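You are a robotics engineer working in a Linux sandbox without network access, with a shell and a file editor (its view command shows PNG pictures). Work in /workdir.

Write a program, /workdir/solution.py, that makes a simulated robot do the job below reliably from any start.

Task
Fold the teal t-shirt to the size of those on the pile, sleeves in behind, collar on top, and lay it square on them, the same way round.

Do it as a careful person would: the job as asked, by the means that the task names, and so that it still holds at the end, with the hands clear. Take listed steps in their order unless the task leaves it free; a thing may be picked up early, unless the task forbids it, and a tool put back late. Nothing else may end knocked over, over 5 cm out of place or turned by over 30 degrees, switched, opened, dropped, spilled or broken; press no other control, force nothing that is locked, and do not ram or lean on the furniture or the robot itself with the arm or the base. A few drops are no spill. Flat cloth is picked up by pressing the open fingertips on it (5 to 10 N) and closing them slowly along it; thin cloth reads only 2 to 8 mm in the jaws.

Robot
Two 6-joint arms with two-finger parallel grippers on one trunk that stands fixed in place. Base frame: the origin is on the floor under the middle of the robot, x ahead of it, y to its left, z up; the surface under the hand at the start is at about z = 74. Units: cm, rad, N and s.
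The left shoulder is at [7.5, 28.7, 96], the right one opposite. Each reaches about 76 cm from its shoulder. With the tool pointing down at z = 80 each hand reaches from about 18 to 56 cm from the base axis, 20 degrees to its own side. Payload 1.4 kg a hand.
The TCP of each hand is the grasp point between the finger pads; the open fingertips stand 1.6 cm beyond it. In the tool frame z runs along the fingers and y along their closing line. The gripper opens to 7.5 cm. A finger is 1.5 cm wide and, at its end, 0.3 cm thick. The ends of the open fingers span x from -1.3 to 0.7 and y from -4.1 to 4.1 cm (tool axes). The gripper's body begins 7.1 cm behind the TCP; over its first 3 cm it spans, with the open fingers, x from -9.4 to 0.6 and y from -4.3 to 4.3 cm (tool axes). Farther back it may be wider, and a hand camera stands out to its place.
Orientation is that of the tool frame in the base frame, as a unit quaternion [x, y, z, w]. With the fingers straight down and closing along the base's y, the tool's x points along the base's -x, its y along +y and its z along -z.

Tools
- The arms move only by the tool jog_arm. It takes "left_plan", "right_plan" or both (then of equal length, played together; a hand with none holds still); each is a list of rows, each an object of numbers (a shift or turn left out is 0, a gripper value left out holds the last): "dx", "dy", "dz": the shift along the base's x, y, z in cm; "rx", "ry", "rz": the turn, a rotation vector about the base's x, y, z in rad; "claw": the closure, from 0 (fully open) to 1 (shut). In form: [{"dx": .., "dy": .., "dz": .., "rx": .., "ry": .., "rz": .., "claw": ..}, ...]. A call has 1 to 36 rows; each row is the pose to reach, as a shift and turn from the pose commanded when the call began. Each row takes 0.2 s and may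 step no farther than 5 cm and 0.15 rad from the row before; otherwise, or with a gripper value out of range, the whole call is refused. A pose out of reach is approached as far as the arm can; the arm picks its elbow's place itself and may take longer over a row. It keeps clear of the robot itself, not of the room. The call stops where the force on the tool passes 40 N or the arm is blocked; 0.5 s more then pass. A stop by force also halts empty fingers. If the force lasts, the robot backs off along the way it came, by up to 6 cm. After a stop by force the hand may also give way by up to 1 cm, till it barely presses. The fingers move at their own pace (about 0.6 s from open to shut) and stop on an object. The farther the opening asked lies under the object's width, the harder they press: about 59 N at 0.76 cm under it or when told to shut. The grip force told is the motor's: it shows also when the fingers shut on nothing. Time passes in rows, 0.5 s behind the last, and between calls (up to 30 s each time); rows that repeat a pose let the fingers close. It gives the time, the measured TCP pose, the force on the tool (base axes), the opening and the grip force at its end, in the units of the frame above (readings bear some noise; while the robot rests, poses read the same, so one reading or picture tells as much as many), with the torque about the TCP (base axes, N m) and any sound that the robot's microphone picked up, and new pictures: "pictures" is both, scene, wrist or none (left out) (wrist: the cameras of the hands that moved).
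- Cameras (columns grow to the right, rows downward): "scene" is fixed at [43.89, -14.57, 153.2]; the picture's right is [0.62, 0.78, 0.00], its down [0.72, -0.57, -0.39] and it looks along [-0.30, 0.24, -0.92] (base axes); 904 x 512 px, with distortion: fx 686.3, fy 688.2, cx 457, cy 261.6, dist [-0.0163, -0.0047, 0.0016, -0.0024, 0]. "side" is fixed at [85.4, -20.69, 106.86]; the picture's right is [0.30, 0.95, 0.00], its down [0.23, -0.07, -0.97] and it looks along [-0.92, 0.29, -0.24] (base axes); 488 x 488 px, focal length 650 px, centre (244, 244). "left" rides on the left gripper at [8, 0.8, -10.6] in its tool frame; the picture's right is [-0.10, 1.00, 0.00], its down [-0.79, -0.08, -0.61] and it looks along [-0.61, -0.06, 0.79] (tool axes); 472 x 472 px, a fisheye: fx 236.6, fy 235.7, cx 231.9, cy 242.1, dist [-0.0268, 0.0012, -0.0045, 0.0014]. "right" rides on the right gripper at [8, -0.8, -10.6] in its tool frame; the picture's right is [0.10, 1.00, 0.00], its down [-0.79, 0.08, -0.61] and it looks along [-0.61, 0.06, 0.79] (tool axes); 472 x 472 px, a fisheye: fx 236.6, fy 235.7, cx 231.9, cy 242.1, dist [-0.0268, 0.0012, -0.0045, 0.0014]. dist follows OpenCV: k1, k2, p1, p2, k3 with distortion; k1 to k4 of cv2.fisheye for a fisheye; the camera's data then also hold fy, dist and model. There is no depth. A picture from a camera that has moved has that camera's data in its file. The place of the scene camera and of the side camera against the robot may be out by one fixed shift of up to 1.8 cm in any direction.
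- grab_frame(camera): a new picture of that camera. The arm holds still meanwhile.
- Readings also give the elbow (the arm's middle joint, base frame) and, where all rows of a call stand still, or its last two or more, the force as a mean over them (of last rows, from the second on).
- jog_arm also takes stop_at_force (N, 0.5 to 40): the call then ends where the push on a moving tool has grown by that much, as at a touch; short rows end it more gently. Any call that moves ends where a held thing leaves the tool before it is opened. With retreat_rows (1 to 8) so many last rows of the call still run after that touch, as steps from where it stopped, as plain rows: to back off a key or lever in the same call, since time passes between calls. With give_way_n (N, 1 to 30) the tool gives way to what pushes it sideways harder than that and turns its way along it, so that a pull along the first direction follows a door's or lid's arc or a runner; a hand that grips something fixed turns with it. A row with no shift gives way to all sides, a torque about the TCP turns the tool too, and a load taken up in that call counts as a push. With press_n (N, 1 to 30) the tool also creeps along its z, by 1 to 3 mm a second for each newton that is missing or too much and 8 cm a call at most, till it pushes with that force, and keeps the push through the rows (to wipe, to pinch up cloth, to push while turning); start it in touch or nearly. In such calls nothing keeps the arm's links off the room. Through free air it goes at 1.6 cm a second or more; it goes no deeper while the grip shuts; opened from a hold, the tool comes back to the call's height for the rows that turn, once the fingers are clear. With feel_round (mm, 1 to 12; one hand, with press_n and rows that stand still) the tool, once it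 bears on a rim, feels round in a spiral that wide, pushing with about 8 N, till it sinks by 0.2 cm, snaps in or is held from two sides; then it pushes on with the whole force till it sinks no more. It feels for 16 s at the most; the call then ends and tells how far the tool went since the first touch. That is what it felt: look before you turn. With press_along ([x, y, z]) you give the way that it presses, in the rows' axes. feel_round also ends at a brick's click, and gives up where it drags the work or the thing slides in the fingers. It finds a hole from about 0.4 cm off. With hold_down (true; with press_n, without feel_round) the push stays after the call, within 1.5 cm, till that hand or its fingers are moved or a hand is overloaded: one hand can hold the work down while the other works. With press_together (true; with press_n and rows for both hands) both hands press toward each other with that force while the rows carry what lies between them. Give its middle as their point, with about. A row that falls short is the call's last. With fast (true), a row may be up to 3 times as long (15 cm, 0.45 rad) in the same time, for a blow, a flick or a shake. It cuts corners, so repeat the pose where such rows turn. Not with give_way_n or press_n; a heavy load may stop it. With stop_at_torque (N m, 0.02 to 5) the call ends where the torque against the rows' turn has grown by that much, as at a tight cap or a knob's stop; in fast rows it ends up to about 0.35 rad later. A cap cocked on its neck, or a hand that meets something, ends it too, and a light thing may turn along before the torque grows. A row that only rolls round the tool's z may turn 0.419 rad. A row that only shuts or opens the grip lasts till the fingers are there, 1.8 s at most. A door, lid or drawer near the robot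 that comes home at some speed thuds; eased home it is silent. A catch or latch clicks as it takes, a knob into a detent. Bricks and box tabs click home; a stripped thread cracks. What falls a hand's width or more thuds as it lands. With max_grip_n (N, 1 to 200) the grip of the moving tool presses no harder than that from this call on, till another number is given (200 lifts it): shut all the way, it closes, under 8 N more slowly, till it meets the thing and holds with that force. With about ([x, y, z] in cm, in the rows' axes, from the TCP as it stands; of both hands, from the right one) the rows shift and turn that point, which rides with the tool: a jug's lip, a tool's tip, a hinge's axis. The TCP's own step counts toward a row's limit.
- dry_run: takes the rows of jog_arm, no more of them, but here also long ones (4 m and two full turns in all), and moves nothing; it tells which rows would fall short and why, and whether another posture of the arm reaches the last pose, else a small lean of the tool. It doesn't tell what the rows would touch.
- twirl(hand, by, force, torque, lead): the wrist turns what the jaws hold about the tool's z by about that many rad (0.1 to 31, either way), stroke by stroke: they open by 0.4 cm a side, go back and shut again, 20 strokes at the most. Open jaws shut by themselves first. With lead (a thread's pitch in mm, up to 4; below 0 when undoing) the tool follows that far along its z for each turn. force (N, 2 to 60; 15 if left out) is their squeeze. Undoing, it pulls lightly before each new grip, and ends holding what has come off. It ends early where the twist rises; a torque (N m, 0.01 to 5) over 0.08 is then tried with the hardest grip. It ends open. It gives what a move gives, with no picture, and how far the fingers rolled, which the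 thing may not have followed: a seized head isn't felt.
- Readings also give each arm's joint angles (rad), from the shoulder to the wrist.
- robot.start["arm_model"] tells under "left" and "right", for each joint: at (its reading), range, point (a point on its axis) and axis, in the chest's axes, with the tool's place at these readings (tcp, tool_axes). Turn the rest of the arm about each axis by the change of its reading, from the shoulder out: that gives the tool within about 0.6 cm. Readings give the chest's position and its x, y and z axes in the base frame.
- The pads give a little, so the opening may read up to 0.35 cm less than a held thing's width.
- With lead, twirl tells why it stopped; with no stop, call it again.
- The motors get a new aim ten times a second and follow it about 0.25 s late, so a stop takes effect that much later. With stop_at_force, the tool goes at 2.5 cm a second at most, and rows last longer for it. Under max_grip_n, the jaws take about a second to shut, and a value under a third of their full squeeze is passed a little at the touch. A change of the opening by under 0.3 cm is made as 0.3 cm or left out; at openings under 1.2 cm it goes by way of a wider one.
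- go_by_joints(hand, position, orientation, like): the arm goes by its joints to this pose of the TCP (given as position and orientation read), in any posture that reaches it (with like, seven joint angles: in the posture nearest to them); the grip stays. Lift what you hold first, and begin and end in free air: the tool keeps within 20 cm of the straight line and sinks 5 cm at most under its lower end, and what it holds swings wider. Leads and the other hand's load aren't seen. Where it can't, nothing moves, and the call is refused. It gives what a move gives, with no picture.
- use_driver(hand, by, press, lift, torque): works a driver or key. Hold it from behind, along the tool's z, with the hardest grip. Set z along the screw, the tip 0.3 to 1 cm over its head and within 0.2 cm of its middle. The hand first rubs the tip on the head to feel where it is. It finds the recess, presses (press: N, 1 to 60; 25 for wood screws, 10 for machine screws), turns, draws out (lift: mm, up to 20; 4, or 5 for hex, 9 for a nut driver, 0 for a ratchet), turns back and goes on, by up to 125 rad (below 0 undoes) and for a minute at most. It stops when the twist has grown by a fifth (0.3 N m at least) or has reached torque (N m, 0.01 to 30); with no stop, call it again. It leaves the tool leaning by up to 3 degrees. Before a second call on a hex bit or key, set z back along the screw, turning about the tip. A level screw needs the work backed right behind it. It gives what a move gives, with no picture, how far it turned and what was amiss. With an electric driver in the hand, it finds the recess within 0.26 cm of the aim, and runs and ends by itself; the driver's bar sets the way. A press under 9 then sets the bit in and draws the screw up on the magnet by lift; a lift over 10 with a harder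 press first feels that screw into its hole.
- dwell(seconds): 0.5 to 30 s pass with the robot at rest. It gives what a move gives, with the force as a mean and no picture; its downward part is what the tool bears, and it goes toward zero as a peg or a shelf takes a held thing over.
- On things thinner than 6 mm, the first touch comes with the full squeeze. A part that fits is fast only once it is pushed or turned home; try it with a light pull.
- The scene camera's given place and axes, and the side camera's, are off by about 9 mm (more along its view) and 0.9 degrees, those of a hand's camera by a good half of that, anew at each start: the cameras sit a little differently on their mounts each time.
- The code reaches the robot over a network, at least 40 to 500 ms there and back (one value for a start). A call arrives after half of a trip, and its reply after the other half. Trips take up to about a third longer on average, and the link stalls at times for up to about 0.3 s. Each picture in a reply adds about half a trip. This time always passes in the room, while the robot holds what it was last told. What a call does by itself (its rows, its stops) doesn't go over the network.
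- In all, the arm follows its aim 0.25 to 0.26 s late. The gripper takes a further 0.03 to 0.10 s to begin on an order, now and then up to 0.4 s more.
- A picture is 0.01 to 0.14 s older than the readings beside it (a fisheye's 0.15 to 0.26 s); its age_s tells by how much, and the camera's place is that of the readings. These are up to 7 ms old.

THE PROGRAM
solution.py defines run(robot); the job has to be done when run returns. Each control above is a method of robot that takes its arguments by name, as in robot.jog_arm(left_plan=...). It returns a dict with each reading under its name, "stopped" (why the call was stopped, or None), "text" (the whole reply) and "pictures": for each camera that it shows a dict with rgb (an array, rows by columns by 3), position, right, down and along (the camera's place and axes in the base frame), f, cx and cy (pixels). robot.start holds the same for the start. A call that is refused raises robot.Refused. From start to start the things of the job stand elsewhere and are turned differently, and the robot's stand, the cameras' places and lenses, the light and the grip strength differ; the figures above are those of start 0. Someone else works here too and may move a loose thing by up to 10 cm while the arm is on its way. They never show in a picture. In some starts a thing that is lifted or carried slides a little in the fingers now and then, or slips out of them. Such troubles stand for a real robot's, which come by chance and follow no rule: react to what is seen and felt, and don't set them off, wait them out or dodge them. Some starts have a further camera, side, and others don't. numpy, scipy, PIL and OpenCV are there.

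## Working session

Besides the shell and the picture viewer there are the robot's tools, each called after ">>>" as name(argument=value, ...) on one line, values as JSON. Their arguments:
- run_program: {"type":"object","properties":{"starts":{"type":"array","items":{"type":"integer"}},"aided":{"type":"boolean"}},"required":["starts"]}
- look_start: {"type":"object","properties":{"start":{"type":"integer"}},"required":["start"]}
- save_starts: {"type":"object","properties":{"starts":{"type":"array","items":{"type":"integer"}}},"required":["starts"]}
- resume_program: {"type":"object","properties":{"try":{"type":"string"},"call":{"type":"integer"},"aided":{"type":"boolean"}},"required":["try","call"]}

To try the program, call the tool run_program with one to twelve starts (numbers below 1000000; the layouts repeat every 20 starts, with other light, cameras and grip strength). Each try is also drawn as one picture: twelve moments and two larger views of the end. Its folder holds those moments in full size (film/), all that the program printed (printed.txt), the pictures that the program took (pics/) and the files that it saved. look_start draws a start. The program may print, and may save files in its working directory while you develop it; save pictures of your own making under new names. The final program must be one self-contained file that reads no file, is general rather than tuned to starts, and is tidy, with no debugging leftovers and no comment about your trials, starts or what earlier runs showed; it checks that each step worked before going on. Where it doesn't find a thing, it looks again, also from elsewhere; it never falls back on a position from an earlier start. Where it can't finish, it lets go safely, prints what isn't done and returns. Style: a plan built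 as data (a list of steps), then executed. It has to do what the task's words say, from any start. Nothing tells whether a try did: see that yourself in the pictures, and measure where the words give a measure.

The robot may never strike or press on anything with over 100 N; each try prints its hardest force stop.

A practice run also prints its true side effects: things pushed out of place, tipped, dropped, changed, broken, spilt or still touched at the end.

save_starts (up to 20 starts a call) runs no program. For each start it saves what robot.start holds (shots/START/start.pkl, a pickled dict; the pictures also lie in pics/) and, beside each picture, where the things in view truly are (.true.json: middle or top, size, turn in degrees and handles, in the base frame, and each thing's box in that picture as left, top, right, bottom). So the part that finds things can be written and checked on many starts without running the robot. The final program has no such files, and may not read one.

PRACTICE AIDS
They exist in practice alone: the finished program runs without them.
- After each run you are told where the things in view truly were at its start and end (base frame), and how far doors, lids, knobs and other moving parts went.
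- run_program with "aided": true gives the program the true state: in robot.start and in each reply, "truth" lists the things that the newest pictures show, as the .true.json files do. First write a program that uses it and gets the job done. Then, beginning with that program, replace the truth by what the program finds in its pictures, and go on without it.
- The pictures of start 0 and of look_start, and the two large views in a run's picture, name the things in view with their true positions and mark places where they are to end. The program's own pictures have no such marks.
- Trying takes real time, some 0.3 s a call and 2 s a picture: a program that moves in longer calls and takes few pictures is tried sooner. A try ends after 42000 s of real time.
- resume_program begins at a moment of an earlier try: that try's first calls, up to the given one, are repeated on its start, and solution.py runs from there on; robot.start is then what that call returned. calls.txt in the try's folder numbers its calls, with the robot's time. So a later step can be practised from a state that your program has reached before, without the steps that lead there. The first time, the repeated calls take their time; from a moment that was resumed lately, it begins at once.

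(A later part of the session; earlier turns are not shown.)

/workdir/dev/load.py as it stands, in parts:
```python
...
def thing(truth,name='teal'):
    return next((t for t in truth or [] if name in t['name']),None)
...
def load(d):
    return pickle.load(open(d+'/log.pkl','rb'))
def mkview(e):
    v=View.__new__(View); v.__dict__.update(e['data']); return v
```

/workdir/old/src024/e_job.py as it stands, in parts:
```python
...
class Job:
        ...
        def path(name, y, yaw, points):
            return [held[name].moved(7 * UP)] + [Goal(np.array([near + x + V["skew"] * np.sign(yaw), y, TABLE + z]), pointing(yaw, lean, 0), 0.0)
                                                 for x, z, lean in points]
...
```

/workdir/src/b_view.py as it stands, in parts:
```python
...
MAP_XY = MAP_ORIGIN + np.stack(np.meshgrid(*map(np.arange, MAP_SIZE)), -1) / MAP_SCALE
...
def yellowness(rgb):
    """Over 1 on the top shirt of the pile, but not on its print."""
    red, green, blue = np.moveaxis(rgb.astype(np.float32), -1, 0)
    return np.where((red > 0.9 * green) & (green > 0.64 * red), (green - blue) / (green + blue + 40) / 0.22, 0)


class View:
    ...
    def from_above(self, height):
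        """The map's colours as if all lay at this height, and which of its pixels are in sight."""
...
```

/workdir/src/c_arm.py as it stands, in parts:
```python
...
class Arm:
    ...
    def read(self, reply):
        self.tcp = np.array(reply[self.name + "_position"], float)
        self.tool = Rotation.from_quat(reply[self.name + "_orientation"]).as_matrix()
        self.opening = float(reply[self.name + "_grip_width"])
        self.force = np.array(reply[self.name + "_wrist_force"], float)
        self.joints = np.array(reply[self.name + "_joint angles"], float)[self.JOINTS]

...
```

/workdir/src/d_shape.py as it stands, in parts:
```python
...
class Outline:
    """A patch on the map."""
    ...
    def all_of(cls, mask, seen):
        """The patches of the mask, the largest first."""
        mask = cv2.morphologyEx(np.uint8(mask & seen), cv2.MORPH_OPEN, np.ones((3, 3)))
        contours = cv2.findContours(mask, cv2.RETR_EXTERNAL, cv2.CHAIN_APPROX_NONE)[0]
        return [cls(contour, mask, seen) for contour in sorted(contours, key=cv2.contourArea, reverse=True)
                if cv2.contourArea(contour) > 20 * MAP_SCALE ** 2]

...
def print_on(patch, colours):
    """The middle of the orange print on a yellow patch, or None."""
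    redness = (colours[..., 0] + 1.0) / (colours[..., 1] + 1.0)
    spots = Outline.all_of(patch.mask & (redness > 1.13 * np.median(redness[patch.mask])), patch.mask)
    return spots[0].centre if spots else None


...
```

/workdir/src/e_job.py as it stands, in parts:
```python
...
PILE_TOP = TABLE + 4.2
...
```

```bash
cd /workdir && cat dev/harness.py dev/variants.py dev/load.py dev/build.sh dev/maps.py dev/final.py dev/res.py dev/ln.py dev/hd.py
```

```text
# ---- development harness
import os, pickle, time, traceback, sys
LOG = []
def _short(v):
    if isinstance(v, np.ndarray): return np.round(v, 2).tolist()
    if isinstance(v, (float, np.floating)): return round(float(v), 2)
    if isinstance(v, Goal): return _short(v.tip)
    if isinstance(v, dict): return {k: _short(x) for k, x in v.items()}
    if isinstance(v, (tuple, list)): return [_short(x) for x in v]
    return v
def _plain(v):
    if isinstance(v, dict): return {k: _plain(x) for k, x in v.items()}
    if isinstance(v, (tuple, list)): return [_plain(x) for x in v]
    return v
def _stack():
    f, names = sys._getframe(), []
    while f:
        if f.f_code.co_filename == _stack.__code__.co_filename and f.f_code.co_name[0] not in '_<' and f.f_code.co_name not in ('run', 'note', 'call', 'attempt', 'fault_in'): names.append(f.f_code.co_name)
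        f = f.f_back
    return '/'.join(names[::-1])
def note(tag, **data):
    LOG.append(dict(kind='note', tag=tag, where=_stack(), **_plain(data)))
    open('log.txt', 'a').write(f"  # {tag} {_short(data)}\n")
class Recorder:
    def __init__(s, robot): s.r, s.start, s.Refused, s.t0, s.n, s.truth = robot, robot.start, robot.Refused, time.time(), 0, None
    def __getattr__(s, name):
        def call(**kw):
            where = _stack()
            if name == 'jog_arm' and any(w in where for w in V.get('film', ())) and 'survey' not in where and 'pinch' not in where and 'aim_at' not in where: kw = dict(kw, pictures='both')
            rep = getattr(s.r, name)(**kw); s.n += 1; s.truth = rep.get('truth', s.truth)
            LOG.append(dict(kind=name, n=s.n, where=where, args=kw, reply=rep))
            o = f"{s.n} {name} {where} t={rep.get('time_s')} real={time.time()-s.t0:.0f} stop={rep.get('stopped')}"
            if name == 'jog_arm':
                for h in HANDS:
                    if h + '_plan' in kw: o += f" | {h[0]} n={len(kw[h+'_plan'])} p={rep[h+'_position']} F={rep[h+'_wrist_force']} w={rep[h+'_grip_width']} g={rep[h+'_grasp_force']}"
            open('log.txt', 'a').write(o + '\n')
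            return rep
        return call
_move, _view, _run = Hands.move, Arm.view, run
def _move2(self, paths, *a, **k):
    _move(self, paths, *a, **k)
    note('miss', **{h: self[h].truly(self[h].joints)[0] - self[h].goal.tip for h in paths})
def _view2(self, picture, strict=False):
    v = _view(self, picture, strict)
    if v is None: return v
    LOG.append(dict(kind='view', where=_stack(), name=self.name, errors=self.errors.copy(), data={k: x for k, x in v.__dict__.items() if k not in ('edges', 'lengths')}))
    return v
Hands.move, Arm.view = _move2, _view2
def run(robot):
    number = int(os.getcwd().split('start')[-1].split('_')[0])
    V.update(VARIANTS[(number // 20) % len(VARIANTS)])
    globals().update({k: v for k, v in V.items() if k.isupper()})
    note('variant', **V)
    try:
        _run(Recorder(robot))
    except Exception:
        print(traceback.format_exc().splitlines()[-1][-150:]); open('log.txt', 'a').write(traceback.format_exc())
    finally:
        pickle.dump(LOG, open('log.pkl', 'wb'))

V = dict(film=('carry_over',))
P = dict(PITCH=48, HEADING=-38)
PULL = dict(BACK=2, LANDING=[(1, 0.97, 1), (0.68, 0.83, 1), (0.38, 0.62, 0.6), (0.19, 0.43, 0.3), (0.13, 0.16, 0.1)])
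VARIANTS = [{}, P, PULL, P | PULL]
import sys,pickle,glob,time,os,json
sys.path.insert(0,'dev')
exec(''.join(open(f).read() for f in sorted(glob.glob('src/[a-e]_*.py'))))
np.set_printoptions(precision=1,suppress=True,linewidth=200)
def ortho(v,z,B):
    import geo
    cam=dict(rgb=v.rgb,position=v.place,right=v.axes[0],down=v.axes[1],along=v.axes[2],f=v.focal[0],fy=v.focal[1],cx=v.centre[0],cy=v.centre[1],dist=v.dist,model='fisheye')
    im=geo.ortho(cam,*B,z=z); im=np.clip((im/255.)**0.8*255*1.1,0,255).astype(np.uint8)
    return geo.grid(im,*B,step=10)
def dot(im,B,p,c=(0,255,255),r=3): cv2.circle(im,(int((B[3]-p[1])*B[4]),int((B[1]-p[0])*B[4])),r,c,-1)
def line(im,B,P,c=(255,0,0),closed=True): cv2.polylines(im,[np.int32([[(B[3]-p[1])*B[4],(B[1]-p[0])*B[4]] for p in P])],closed,c,1)
def sheet(ims,cols,out):
    ims=list(ims)
    while len(ims)%cols: ims.append(np.zeros_like(ims[0]))
    cv2.imwrite(out,np.vstack([np.hstack(ims[i:i+cols]) for i in range(0,len(ims),cols)]),[1,87])
def thing(truth,name='teal'):
    return next((t for t in truth or [] if name in t['name']),None)
import solution as _S
def load(d):
    return pickle.load(open(d+'/log.pkl','rb'))
def mkview(e):
    v=View.__new__(View); v.__dict__.update(e['data']); return v
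cd /workdir; cat src/[a-e]_*.py dev/variants.py dev/harness.py > solution.py; python -c "import solution"
exec(open('dev/load.py').read())
# maps.py out run where cols [B,z] : last survey view of that step for each start
out,run,where,cols=sys.argv[1],sys.argv[2],sys.argv[3],int(sys.argv[4]); ims=[]
a=list(map(float,(sys.argv[5] if len(sys.argv)>5 else '20,64,-26,29,7,74.6').split(','))); B=a[:5]
for d in sorted(glob.glob(f'runs/{run}_*'),key=lambda d:int(d.split('start')[-1])):
    if not os.path.exists(d+'/log.pkl'): continue
    L=load(d); I=[i for i,e in enumerate(L) if e['kind']=='view' and where in e['where'] and 'survey' in e['where'] and 'look_at_pile' not in e['where']]
    if not I: continue
    e=L[I[0]]; im=ortho(mkview(e),a[5],B); t=thing(L[I[0]-1]['reply'].get('truth'))
    if t:
        for p in t['own_corners']+[t['neck']]: dot(im,B,p,r=2)
    cv2.putText(im,d.split('start')[-1],(30,18),0,0.6,(255,0,0),2); ims.append(im)
sheet(ims,cols,out)
exec(open('dev/load.py').read())
# final.py out run cols where: first packet view of that step for each start, over the pile
out,run,cols=sys.argv[1],sys.argv[2],int(sys.argv[3]); ims=[]; which=int(sys.argv[4]) if len(sys.argv)>4 else 0
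for d in sorted(glob.glob(f'runs/{run}_*'),key=lambda d:int(d.split('start')[-1])):
    if not os.path.exists(d+'/log.pkl'): continue
    L=load(d); I=[i for i,e in enumerate(L) if e['kind']=='view' and 'check_on_pile' in e['where']]
    if not I: continue
    i=I[which]; e=L[i]; trs=[x['reply'].get('truth') for x in L[:i] if 'reply' in x]; t=thing(trs[-1]); y=next(thing(tr,'yellow t') for tr in trs[::-1] if thing(tr,'yellow t'))
    c=np.round(y['centre'][:2]); B=[c[0]-19,c[0]+19,c[1]-17,c[1]+17,9]
    im=ortho(mkview(e),79.2,B); F=Frame(np.array(y['centre'][:2]),y['yaw']+90)
    line(im,B,[F.point(a*11.45,b*9.45) for a,b in((1,1),(1,-1),(-1,-1),(-1,1))])
    txt=''
    if t:
        for p in t['own_corners']+[t['neck']]: dot(im,B,p,r=2)
        line(im,B,t['corners'],(0,0,255)); txt=f" top {t['top_z']}"
    cv2.putText(im,d.split('start')[-1]+txt,(30,18),0,0.6,(255,0,0),2); ims.append(im)
sheet(ims,cols,out)
exec(open('dev/load.py').read())
# res.py RUN: per start, the packet against the pile (truth), after each look at the packet
run=sys.argv[1]
for d in sorted(glob.glob(f'runs/{run}_*'),key=lambda d:int(d.split('start')[-1])):
    if not os.path.exists(d+'/log.pkl'): continue
    L=load(d); n=int(d.split('start')[-1])
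    W=[e['widths'] for e in L if e.get('tag')=='held' and 'carry' in e['where']]
    I=[i for i,e in enumerate(L) if e['kind']=='view' and 'check_on_pile' in e['where']]
    if not I: print(n,'--'); continue
    for i in ([I[0]] if len(sys.argv)<3 else [I[-1]]):
        trs=[x['reply'].get('truth') for x in L[:i] if 'reply' in x]; t=thing(trs[-1]); y=next(thing(tr,'yellow t') for tr in trs[::-1] if thing(tr,'yellow t'))
        F=Frame(np.array(y['centre'][:2]),y['yaw']+90)
        c=F.local(np.array(t['corners'])[:,:2]); c=np.array([corner(c,a,b) for a,b in((1,-1),(1,1),(-1,1),(-1,-1))])
        e=c-np.array([(1,-1),(1,1),(-1,1),(-1,-1)])*[11.45,9.45]
        own=F.local(np.array(t['own_corners'])[:,:2])
        print(n,'v%d'%((n//20)%12),'w',[round(x,2) for x in W[-1].values()],'top',t['top_z'],'err FL,FR,NR,NL',' '.join('%4.1f,%4.1f'%tuple(p) for p in e),'| neck %4.1f,%4.1f z%.1f'%(*F.local(np.array(t['neck'][:2])),t['neck'][2]),'| own',' '.join('%4.1f,%4.1f'%tuple(p) for p in own))
exec(open('dev/load.py').read())
# ln.py RUN: true lengths on the table and on the pile
def dims(t,ang):
    F=Frame(np.array(t['centre'][:2]),ang); c=F.local(np.array(t['corners'])[:,:2]); c=np.array([corner(c,a,b) for a,b in((1,-1),(1,1),(-1,1),(-1,-1))])
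    F=Frame(c[2:].mean(0)@F.axes()+F.origin,ang-bearing((c[:2].mean(0)-c[2:].mean(0))))
    c=F.local(np.array(t['corners'])[:,:2]); c=np.array([corner(c,a,b) for a,b in((1,-1),(1,1),(-1,1),(-1,-1))])
    n=F.local(np.array(t['neck'][:2])); h=F.local(np.array(t['own_corners'])[:2,:2])
    return 'L %.1f R %.1f neck %.1f,%4.1f hem %.1f w %.1f/%.1f'%(c[0,0]-c[3,0],c[1,0]-c[2,0],*n,h[:,0].mean(),c[1,1]-c[0,1],c[2,1]-c[3,1])
for run in sys.argv[1:]:
  for d in sorted(glob.glob(f'runs/{run}_*'),key=lambda d:int(d.split('start')[-1])):
    if not os.path.exists(d+'/log.pkl'): continue
    L=load(d); tr=lambda i: next(thing(x['reply'].get('truth')) for x in L[:i][::-1] if 'reply' in x and thing(x['reply'].get('truth')))
    K=[i for i,e in enumerate(L) if e.get('tag')=='carry']; P=[i for i,e in enumerate(L) if e.get('tag')=='placed']
    if not K or not P: continue
    n=int(d.split('start')[-1]); a,b=tr(K[0]),tr(P[0])
    print(n,'v%d'%((n//20)%12),'len %.1f'%L[K[0]]['length'],'| table',dims(a,90),'h %.1f'%(a['top_z']-74),'| pile',dims(b,L[K[0]]['pile'][1]),'h %.1f'%(b['top_z']-78.2))
exec(open('dev/load.py').read())
# hd.py RUNS: true pinch (model) against the hidden hem layer's edges
for run in sys.argv[1:]:
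  for d in sorted(glob.glob(f'runs/{run}_*'),key=lambda d:int(d.split('start')[-1])):
    if not os.path.exists(d+'/log.pkl'): continue
    L=load(d); K=[i for i,e in enumerate(L) if e.get('tag')=='held' and 'carry' in e['where']]
    H=[i for i,e in enumerate(L) if e.get('tag')=='half']
    if not K or not H: continue
    k=K[0]; c=[e for e in L[:k] if e.get('tag')=='carry'][-1]
    tr=lambda i: next(thing(x['reply'].get('truth')) for x in L[:i][::-1] if 'reply' in x and thing(x['reply'].get('truth')))
    t0=tr(H[0]); ic=max(i for i,e in enumerate(L[:k]) if e.get('tag')=='carry'); t1=tr(ic)
    F0=Frame(np.array(t0['centre'][:2]),90); cs=F0.local(np.array(t0['corners'])[:,:2]); own0=F0.local(np.array(t0['own_corners'])[:2,:2])
    hn,hf=corner(cs,1,-1),corner(cs,1,1); a=np.linalg.norm(own0[0]-hn); b=np.linalg.norm(own0[1]-hf)
    box=Frame(np.array(c['box'][0]),c['box'][1]); own=box.local(np.array(t1['own_corners'])[:2,:2]); cs=box.local(np.array(t1['corners'])[:,:2])
    sp={h:np.array(v) for h,v in c['spots'].items()}
    z=[]; w=[]
    for e in L[k:]:
        if e['kind']=='jog_arm' and 'carry' in e['where'] and e['reply']['right_position'][2]>88 and thing(e['reply'].get('truth')):
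            r=e['reply']; o=np.array(thing(r['truth'])['own_corners']); z=[r['left_position'][2]-o[0,2],r['right_position'][2]-o[1,2]]; w=[r['left_grip_width'],r['right_grip_width']]; break
    ch=[e['choice'] for e in L[:k] if e.get('tag')=='chosen'][-1:]
    W=list(L[k]['widths'].values())
    if z: print(d[5:8],d[-4:],'a %.1f b %.1f'%(a,b),'| L in %.1f down %.1f w %.2f>%.2f sag %2.0f'%(sp['left'][1]-(own[0,1]-a),own[0,0]-sp['left'][0],W[0],w[0],z[0]),'| R in %.1f (top %.1f) down %.1f w %.2f>%.2f sag %2.0f'%(own[1,1]+b-sp['right'][1],corner(cs,1,1)[1]-sp['right'][1],own[1,0]-sp['right'][0],W[1],w[1],z[1]),'DROP' if max(z)>8 else '',ch)
```

```bash
cd /workdir && ls runs/027_start4152 runs/027_start4152/pics | head -40; cat runs/027_start4152/printed.txt | cut -c1-300 | head -40; echo; cat runs/027_start4243/printed.txt | cut -c1-420 | tail -50
```

```text
runs/027_start4152:
calls.txt
film
film.png
log.pkl
log.txt
pics
printed.txt
solution.py

runs/027_start4152/pics:
000_left.json
000_left.png
000_right.json
000_right.png
000_scene.json
000_scene.png
000_side.json
000_side.png
002_right.json
002_right.png
004_right.json
004_right.png
007_right.json
007_right.png
009_right.json
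009_right.png
015_right.json
015_right.png
017_right.json
017_right.png
020_right.json
020_right.png
022_right.json
022_right.png
027_right.json
027_right.png
029_right.json
029_right.png
032_right.json
While trying to find the shirt and the pile: the pile is not in sight.
While trying to find the shirt and the pile: the pile is not in sight.
While trying to find the shirt and the pile: the pile is not in sight.
Not done: find the shirt and the pile (the shirt or the pile is not in sight).
Not done: lay the shirt out, its near side folded in (an earlier step failed).
Not done: fold the far side in (an earlier step failed).
Not done: fold the shirt in half (an earlier step failed).
Not done: smooth the collar (an earlier step failed).
Not done: slide the pile into reach of both hands (an earlier step failed).
Not done: lay the shirt square on the pile (an earlier step failed).

While trying to lay the shirt square on the pile: the arms cannot get there together.
While trying to lay the shirt square on the pile: the arms cannot get there together.
While trying to lay the shirt square on the pile: the arms cannot get there together.
Not done: lay the shirt square on the pile (the shirt still lies on the table).
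```

View /workdir/runs/027_start4152/pics/002_right.png

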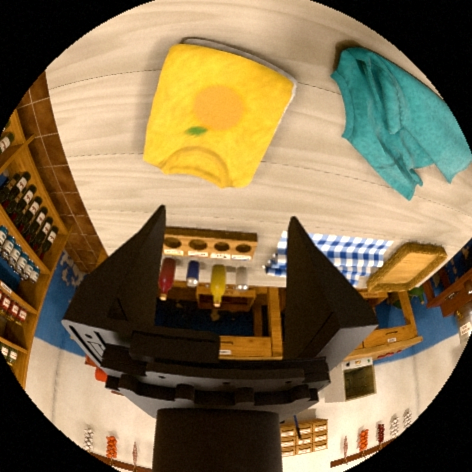

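```bash
cd /workdir && cat > dev/p1.py <<'E'
exec(open('dev/load.py').read())
L=load('runs/027_start4152')
for e in [e for e in L if e['kind']=='view' and 'look_at_pile' in e['where']][:4]:
    v=mkview(e); c,s=v.from_above(PILE_TOP-1.2)
    for p in Outline.all_of(yellowness(c)>1,s):
        print(round(p.area),p.centre,round(p.area/np.prod(cv2.minAreaRect(np.float32(p.points))[1]),2),print_on(p,c),np.median(c[p.mask],0), p.hidden)
    m=np.linalg.norm(MAP_XY-[44,-39],axis=-1)<2; print('px',np.median(c[m],0),np.median(yellowness(c)[m]))
    print()
E
python dev/p1.py; grep -n -v miss runs/027_start4243/log.txt | grep -A22 "# carry" | cut -c1-480 | head -40
```

```text
646 [71.  26.4] 0.85 None [186. 130.  51.] 0.14666666666666667
371 [ 37.5 -39.7] 0.93 None [254. 208.  59.] 0.0
75 [ 65.9 -37. ] 0.52 None [200. 138.  65.] 0.02097902097902098
34 [ 78.6 -35.7] 0.89 None [134. 100.   9.] 0.21052631578947367
px [253. 200.  58.] 2.1687462

588 [71.6 27. ] 0.85 None [184. 130.  53.] 0.10434782608695652
368 [ 37.7 -39.6] 0.92 [ 35.3 -38.8] [252. 188.  51.] 0.12186379928315412
84 [ 66.4 -36.2] 0.59 None [172. 117.  51.] 0.05737704918032787
32 [ 78.9 -35.2] 0.89 None [120.  88.   8.] 0.2159090909090909
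px [237. 180.  52.] 2.1481943

631 [70.2 25.1] 0.77 None [166. 115.  43.] 0.0759493670886076
373 [ 37.6 -39.9] 0.92 [ 35.2 -39. ] [250. 186.  50.] 0.0
72 [ 65.8 -39.7] 0.45 None [181. 125.  58.] 0.042492917847025496
35 [ 78.5 -36.2] 0.92 None [123.  90.   7.] 0.20212765957446807
px [237. 179.  52.] 2.123424

499 [70.2 29. ] 0.75 None [180. 127.  53.] 0.22549019607843138
372 [ 37.2 -39.8] 0.93 [ 35.  -38.9] [239. 177.  50.] 0.0
25 [ 78.1 -34.6] 0.86 None [110.  80.   7.] 0.5384615384615384
px [227. 173.  56.] 1.9805194

99:  # carry {'box': [[34.62, 1.5], 90.0], 'length': 23.0, 'width': 22.75, 'spots': {'left': [4.5, -8.22], 'right': [4.3, 8.82]}, 'pile': [[49.37, -23.16], 26.96]}
100:44 dry_run carry_over/first_possible/can_do t=None real=1785 stop=None
101:  # dry {'text': "left hand would fall short: row 2 (row 2: the arm would meet the robot's body; short by 4.8 cm and 0.07 rad; another posture of the arm reaches the last pose)"}
102:45 dry_run carry_over/first_possible/can_do t=None real=1786 stop=None
103:  # dry {'text': "left hand would fall short: row 2 (row 2: the arm would meet the robot's body; short by 4.6 cm and 0.07 rad; another posture of the arm reaches the last pose)"}
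104:46 dry_run carry_over/first_possible/can_do t=None real=1787 stop=None
105:  # dry {'text': "left hand would fall short: row 2, 3, 4 (row 2: the arm would meet the robot's body; short by 9.5 cm and 0.175 rad; another posture of the arm reaches the last pose)"}
106:  # trouble {'text': 'Traceback (most recent call last):\n  File "solution.py", line 1098, in fault_in\n    action(job)\n    ~~~~~~^^^^^\n  File "solution.py", line 1044, in carry_over\n    self.handle(self.first_possible(plan, CARRY_GRIPS), TABLE + 1.5, [(3, 3), (3, 3), (3, 3), (3, 3), (4, 3)])\n                ~~~~~~~~~~~~~~~~~~~^^^^^^^^^^^^^^^^^^^\n  File "solution.py", line 770, in first_possible\n    raise OutOfReach("the arms cannot get there together")\n<run_path>.
107:47 jog_arm clear_hands/move/jog t=91.6 real=1790 stop=None | l n=3 p=[33.25, 36.58, 95.27] F=[2.7, 0.5, 1.3] w=7.49 g=0.2 | r n=3 p=[39.96, -22.19, 102.27] F=[-1.5, 0.5, 1.8] w=7.5 g=0.1
109:48 jog_arm check_on_pile/look_at_shirt/survey/move/jog t=92.6 real=1794 stop=None | l n=2 p=[32.83, 36.52, 94.94] F=[-0.5, 0.2, 0.4] w=7.49 g=0.1 | r n=2 p=[40.06, -22.61, 102.33] F=[3.5, 1.7, 2.3] w=7.5 g=0.2
111:49 grab_frame check_on_pile/look_at_shirt/survey/view t=None real=1796 stop=None
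112:50 jog_arm check_on_pile/look_at_shirt/survey/move/jog t=94.6 real=1800 stop=None | l n=5 p=[33.13, 36.57, 94.91] F=[-0.3, -0.3, 1.1] w=7.49 g=0.1 | r n=5 p=[33.86, -37.69, 101.57] F=[3.5, -1.3, 2.2] w=7.5 g=0.0
114:51 grab_frame check_on_pile/look_at_shirt/survey/view t=None real=1802 stop=None
115:52 jog_arm check_on_pile/look_at_shirt/survey/move/jog t=96.2 real=1805 stop=None | l n=3 p=[32.74, 36.49, 94.86] F=[-0.5, 0.2, 0.6] w=7.49 g=0.0 | r n=3 p=[37.9, -29.43, 102.42] F=[-2.5, -0.6, -0.9] w=7.5 g=0.1
117:53 grab_frame check_on_pile/look_at_shirt/survey/view t=None real=1807 stop=None
118:54 jog_arm check_on_pile/look_at_shirt/survey/move/jog t=98.4 real=1812 stop=None | l n=6 p=[33.09, 36.4, 94.82] F=[0.5, -0.5, 1.2] w=7.49 g=0.0 | r n=6 p=[29.32, -44.94, 101.66] F=[-1.4, 2.0, -3.7] w=7.5 g=0.0
120:55 grab_frame check_on_pile/look_at_shirt/survey/view t=None real=1814 stop=None
121:56 jog_arm check_on_pile/look_at_shirt/survey/move/jog t=101.0 real=1820 stop=None | l n=8 p=[32.7, 36.47, 94.78] F=[-0.6, 1.1, 0.0] w=7.49 g=0.1 | r n=8 p=[29.8, -21.07, 101.79] F=[-3.2, -2.0, -2.1] w=7.5 g=0.0
123:57 grab_frame check_on_pile/look_at_shirt/survey/view t=None real=1822 stop=None
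124:58 jog_arm check_on_pile/check_halved/look_at_shirt/survey/move/jog t=103.2 real=1827 stop=None | l n=6 p=[33.28, 36.52, 95.41] F=[-0.8, 0.2, -1.2] w=7.49 g=0.1 | r n=6 p=[31.0, 0.53, 100.8] F=[-2.8, -3.5, -2.0] w=7.5 g=0.2
126:59 grab_frame check_on_pile/check_halved/look_at_shirt/survey/view t=None real=1828 stop=None
127:  # halved {'length': 23.5, 'width': 23.0}
128:60 jog_arm check_on_pile/look_at_pile/survey/move/jog t=105.7 real=1835 stop=None | l n=8 p=[32.91, 36.41, 94.86] F=[0.7, -0.9, 0.5] w=7.49 g=0.1 | r n=8 p=[40.05, -22.9, 102.09] F=[-3.3, -1.2, -2.0] w=7.5 g=0.0
--
135:  # carry {'box': [[35.25, 1.75], 90.0], 'length': 23.5, 'width': 23.0, 'spots': {'left': [4.07, -8.48], 'right': [3.87, 9.2]}, 'pile': [[49.32, -22.81], 26.86]}
136:63 dry_run carry_over/first_possible/can_do t=None real=1842 stop=None
137:  # dry {'text': "left hand would fall short: row 2 (row 2: the arm would meet the robot's body; short by 2.6 cm and 0.035 rad; another posture of the arm reaches the last pose)"}
138:64 dry_run carry_over/first_possible/can_do t=None real=1843 stop=None
139:  # dry {'text': "left hand would fall short: row 2 (row 2: the arm would meet the robot's body; short by 2.8 cm and 0.052 rad; another posture of the arm reaches the last pose)"}
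140:65 dry_run carry_over/first_possible/can_do t=None real=1844 stop=None
141:  # dry {'text': "left hand would fall short: row 2, 3, 4 (row 2: the arm would meet the robot's body; short by 9.4 cm and 0.175 rad; another posture of the arm reaches the last pose)"}
142:  # trouble {'text': 'Traceback (most recent call last):\n  File "solution.py", line 1098, in fault_in\n    action(job)\n    ~~~~~~^^^^^\n  File "solution.py", line 1044, in carry_over\n    self.handle(self.first_possible(plan, CARRY_GRIPS), TABLE + 1.5, [(3, 3), (3, 3), (3, 3), (3, 3), (4, 3)])\n                ~~~~~~~~~~~~~~~~~~~^^^^^^^^^^^^^^^^^^^\n  File "solution.py", line 770, in first_possible\n    raise OutOfReach("the arms cannot get there together")\n<run_path>.
143:66 jog_arm clear_hands/move/jog t=109.5 real=1847 stop=None | l n=3 p=[32.84, 36.52, 94.74] F=[-0.6, 0.2, 0.9] w=7.49 g=0.0 | r n=3 p=[39.76, -22.84, 102.08] F=[-3.6, -0.7, -1.7] w=7.5 g=0.0
145:67 jog_arm check_on_pile/look_at_shirt/survey/move/jog t=110.5 real=1850 stop=None | l n=2 p=[33.29, 36.51, 95.3] F=[2.4, 0.4, 1.1] w=7.49 g=0.1 | r n=2 p=[39.69, -22.5, 102.09] F=[-2.8, -1.9, -2.4] w=7.5 g=0.1
147:68 grab_frame check_on_pile/look_at_shirt/survey/view t=None real=1851 stop=None
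148:69 jog_arm check_on_pile/look_at_shirt/survey/move/jog t=112.5 real=1856 stop=None | l n=5 p=[32.93, 36.5, 94.78] F=[-0.1, -0.1, 1.3] w=7.49 g=0.2 | r n=5 p=[33.83, -37.96, 101.5] F=[2.2, -0.2, 1.7] w=7.5 g=0.0
150:70 grab_frame check_on_pile/look_at_shirt/survey/view t=None real=1858 stop=None
151:71 jog_arm check_on_pile/look_at_shirt/survey/move/jog t=114.1 real=1862 stop=None | l n=3 p=[33.24, 36.5, 94.93] F=[2.1, -0.3, 0.4] w=7.49 g=0.1 | r n=3 p=[37.73, -29.75, 102.18] F=[-2.9, -0.4, -2.7] w=7.5 g=0.2
153:72 grab_frame check_on_pile/look_at_shirt/survey/view t=None real=1864 stop=None
154:73 jog_arm check_on_pile/look_at_shirt/survey/move/jog t=116.2 real=1869 stop=None | l n=6 p=[32.9, 36.5, 95.17] F=[2.2, 0.6, 0.4] w=7.49 g=0.0 | r n=6 p=[29.27, -45.12, 101.53] F=[-2.6, 2.4, -3.0] w=7.5 g=0.1
```

```bash
cd /workdir && cat > dev/p2.py <<'E'
exec(open('dev/load.py').read())
for run in sys.argv[1:]:
  for d in sorted(glob.glob(f'runs/{run}_*'),key=lambda d:int(d.split('start')[-1])):
    if not os.path.exists(d+'/log.pkl'): continue
    L=load(d); g=lambda t,w='': [e for e in L if e.get('tag')==t and w in e['where']]
    if not g('carry'): continue
    c=g('carry')[0]; h=g('half')[0]; p=g('place')[0]; f=g('flat')[0]
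    print(d[5:8],d[-4:],'near %.1f'%p['near'],'room %.0f %.0f'%tuple(p['room']),'flat',np.round(f['frame'][0],1),'%.0f'%f['frame'][1],'strip',np.round(h['frame'][0],1),'%.0f'%h['frame'][1],'drag %.0f'%h['drag'],'box',np.round(c['box'][0],1),c['box'][1],'L %.1f W %.1f'%(c['length'],c['width']),[e['choice'] for e in g('chosen','half')],[e['choice'][0] for e in g('chosen','carry')], len([e for e in g('dry','carry') if 'short' in e['text']]))
E
python dev/p2.py 025 026 027
```

```text
025 3601 near 26.7 room 17 62 flat [ 26.4 -17.5] 92 strip [ 26.3 -16.8] 90 drag 17 box [35.5  2.8] 85.0 L 22.2 W 21.2 [[0, [-70, 20], [72, 24]]] [[-160, 28]] 0
025 3623 near 28.0 room 20 66 flat [ 26.4 -17.3] 91 strip [ 26.1 -16.6] 89 drag 17 box [35.4  2.6] 90.0 L 22.8 W 20.8 [[0, [-70, 20], [72, 24]]] [[-165, 32]] 2
025 3645 near 26.8 room 16 62 flat [ 25.8 -14.5] 90 strip [ 24.  -13.1] 86 drag 20 box [33.9  2.3] 85.0 L 22.2 W 21.4 [[0, [-70, 20], [72, 24]]] [[-160, 28]] 0
025 3666 near 28.0 room 20 66 flat [ 26.7 -17.7] 92 strip [ 25.  -16.9] 87 drag 16 box [35.2  4.5] 93.0 L 24.1 W 19.0 [[0, [-70, 20], [72, 24]]] [[-160, 28]] 0
025 3688 near 28.0 room 20 66 flat [ 27.3 -17.9] 91 strip [ 25.8 -16.6] 88 drag 17 box [34.6  2.4] 82.0 L 22.2 W 19.4 [[0, [-70, 20], [72, 24]]] [[-160, 28]] 0
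025 3711 near 28.2 room 24 71 flat [ 26.9 -17.5] 91 strip [ 25.7 -16.7] 88 drag 17 box [36.  3.] 90.0 L 23.0 W 20.5 [[0, [-70, 20], [72, 24]]] [[-145, 28]] 0
025 3734 near 26.7 room 16 62 flat [ 25.4 -17.3] 91 strip [ 24.5 -16.3] 88 drag 17 box [33.6  2.7] 86.0 L 22.3 W 20.0 [[0, [-70, 20], [72, 24]]] [[-160, 28]] 0
025 3757 near 26.7 room 17 62 flat [ 25.5 -18. ] 92 strip [ 25.8 -17.2] 91 drag 17 box [34.3  4.3] 98.0 L 23.8 W 19.5 [[0, [-70, 20], [72, 24]]] [[-165, 32]] 2
025 3776 near 26.7 room 16 57 flat [ 25.2 -17. ] 91 strip [ 25.8 -16.9] 90 drag 17 box [34.1  1.9] 90.0 L 22.2 W 20.2 [[0, [-70, 20], [72, 24]]] [[-160, 28]] 0
025 3787 near 26.7 room 17 57 flat [ 26.1 -17.4] 92 strip [ 27.4 -17.2] 93 drag 18 box [35.1  2.9] 95.0 L 23.5 W 20.2 [[0, [-70, 20], [72, 24]]] [[-165, 32]] 2
025 3812 near 26.8 room 17 62 flat [ 25.9 -17.6] 93 strip [ 24.9 -16.9] 90 drag 17 box [33.9  3. ] 90.0 L 22.5 W 21.2 [[0, [-70, 20], [72, 24]]] [[-160, 28]] 0
025 3820 near 28.0 room 20 66 flat [ 26.3 -17.1] 91 strip [ 26.8 -16.8] 90 drag 17 box [35.3  2.8] 94.0 L 23.6 W 20.3 [[0, [-70, 20], [72, 24]]] [[-160, 28]] 0
026 3843 near 28.0 room 20 67 flat [ 26.  -16.7] 90 strip [ 26.2 -16.4] 89 drag 17 box [35.4  2.9] 90.0 L 22.8 W 21.2 [[0, [-70, 20], [72, 24]]] [[-160, 28]] 0
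026 3868 near 28.0 room 20 66 flat [ 27.1 -17.1] 91 strip [ 25.7 -16.1] 87 drag 16 box [34.9  3.2] 86.0 L 22.0 W 20.0 [[0, [-70, 20], [72, 24]]] [[-160, 28]] 0
026 3891 near 28.2 room 24 71 flat [ 26.5 -17.2] 90 strip [ 25.1 -16.2] 87 drag 17 box [36.2  2.3] 90.0 L 23.0 W 20.0 [[0, [-70, 20], [72, 24]]] [[-160, 28]] 0
026 3917 near 26.7 room 16 61 flat [ 24.5 -17.5] 90 strip [ 24.5 -16.8] 88 drag 17 box [34.6  2.4] 89.0 L 23.0 W 20.1 [[0, [-70, 20], [72, 24]]] [[-160, 28]] 0
026 3920 near 28.0 room 20 66 flat [ 26.7 -17.3] 91 strip [ 27.2 -16.8] 90 drag 16 box [35.2  2.4] 88.0 L 22.4 W 20.6 [[0, [-70, 20], [72, 24]]] [[-160, 28]] 0
026 3946 near 28.0 room 20 66 flat [ 26.8 -18. ] 92 strip [ 26.2 -17. ] 90 drag 17 box [35.   3.2] 99.0 L 23.2 W 18.9 [[0, [-70, 20], [72, 24]]] [[-160, 28]] 0
026 3961 near 26.7 room 16 60 flat [ 26.3 -17.6] 92 strip [ 26.5 -17. ] 90 drag 16 box [34.9  2.3] 86.0 L 22.2 W 21.2 [[0, [-70, 20], [72, 24]]] [[-160, 28]] 0
026 3987 near 26.7 room 17 57 flat [ 25.2 -17.6] 91 strip [ 25.7 -17.4] 91 drag 17 box [34.5  1.4] 92.0 L 22.9 W 19.6 [[0, [-70, 20], [72, 24]]] [[-160, 28]] 0
026 4009 near 28.0 room 20 66 flat [ 26.9 -17.3] 91 strip [ 26.6 -16.6] 89 drag 17 box [36.3  2.8] 86.0 L 22.8 W 21.0 [[0, [-70, 20], [72, 24]]] [[-160, 28]] 0
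026 4039 near 26.7 room 16 61 flat [ 25.2 -16.6] 89 strip [ 25.4 -16. ] 88 drag 17 box [34.8  3.6] 90.0 L 23.2 W 19.6 [[0, [-70, 20], [72, 24]]] [[-160, 28]] 0
026 4053 near 28.0 room 24 71 flat [ 28.9 -16.6] 93 strip [ 28.3 -15.5] 90 drag 18 box [36.1  0.5] 90.0 L 22.1 W 20.9 [[0, [-70, 20], [72, 24]]] [[-160, 28]] 0
026 4070 near 28.0 room 19 66 flat [ 27.1 -17.2] 91 strip [ 25.1 -15.8] 86 drag 17 box [35.8  2.6] 81.0 L 22.3 W 20.7 [[0, [-70, 20], [72, 24]]] [[-160, 28]] 0
027 4082 near 28.2 room 24 71 flat [ 28.5 -18. ] 92 strip [ 28.6 -17.3] 90 drag 17 box [35.4  4.1] 88.0 L 24.1 W 21.6 [[0, [-70, 20], [72, 24]]] [[-160, 28]] 0
027 4104 near 28.0 room 20 66 flat [ 26.2 -16.9] 89 strip [ 25.2 -15.9] 86 drag 18 box [34.4  2.9] 82.0 L 23.3 W 20.1 [[0, [-70, 20], [72, 24]]] [[-160, 28]] 0
027 4125 near 28.0 room 16 63 flat [ 26.6 -14.7] 91 strip [ 25.9 -13.8] 88 drag 21 box [34.9  3.1] 90.0 L 24.2 W 20.8 [[0, [-70, 20], [72, 24]]] [[-160, 28]] 0
027 4174 near 26.8 room 17 62 flat [ 25.4 -17.6] 91 strip [ 24.6 -16.6] 88 drag 18 box [33.   2.9] 83.0 L 23.3 W 19.7 [[0, [-70, 20], [72, 24]]] [[-165, 32]] 1
027 4195 near 28.0 room 20 66 flat [ 26.5 -17.5] 91 strip [ 25.4 -16.5] 88 drag 18 box [34.4  3.5] 90.0 L 24.0 W 19.2 [[0, [-70, 20], [72, 24]]] [[-160, 28]] 0
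027 4216 near 26.7 room 17 56 flat [ 25.7 -16.8] 91 strip [ 26.1 -16.3] 89 drag 18 box [34.8  2.2] 90.0 L 23.3 W 20.5 [[0, [-70, 20], [72, 24]]] [[-160, 28]] 0
027 4238 near 28.2 room 24 72 flat [ 27.  -18.2] 93 strip [ 26.2 -17.2] 90 drag 17 box [34.9  3. ] 92.0 L 24.2 W 19.4 [[0, [-70, 20], [72, 24]]] [[-160, 28]] 0
027 4243 near 28.0 room 20 66 flat [ 27.5 -17.3] 91 strip [ 26.8 -16.4] 90 drag 19 box [34.6  1.5] 90.0 L 23.0 W 22.8 [[0, [-70, 20], [72, 24]]] [] 9
027 4271 near 28.2 room 24 70 flat [ 26.9 -17.6] 91 strip [ 26.  -16.5] 88 drag 18 box [36.3  3.2] 95.0 L 23.8 W 20.5 [[0, [-70, 20], [72, 24]]] [[-160, 28]] 0
027 4287 near 26.7 room 16 57 flat [ 25.1 -17.5] 91 strip [ 25.7 -16.9] 89 drag 18 box [34.7  3.4] 89.0 L 24.2 W 20.3 [[0, [-70, 20], [72, 24]]] [[-160, 28]] 0
027 4300 near 28.0 room 20 66 flat [ 26.  -17.2] 90 strip [ 26.2 -16.6] 89 drag 18 box [35.2  3.3] 86.0 L 23.7 W 20.7 [[0, [-70, 20], [72, 24]]] [[-160, 28]] 0
```

```bash
cd /workdir && cat > dev/p3.py <<'E'
exec(open('dev/load.py').read())
# cache of first pile maps with truth
out=[]
for d in sorted(glob.glob('runs/02[2-7]_*')):
    if not os.path.exists(d+'/log.pkl'): continue
    try: L=load(d)
    except Exception as x: continue
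    for i,e in enumerate(L):
        if e['kind']=='view' and 'survey' in e['where'] and 'look_at_pile' in e['where'] and 'look_at_shirt' not in e['where']:
            y=thing(L[i-1].get('reply',{}).get('truth'),'yellow t')
            if y is None: continue
            c,s=mkview(e).from_above(PILE_TOP-1.2)
            out.append((d,i,c,s,np.array(y['centre'][:2]),y['yaw']+90))
print(len(out)); pickle.dump(out,open('view/piles.pkl','wb'))
E
python dev/p3.py
```

```text
261
```

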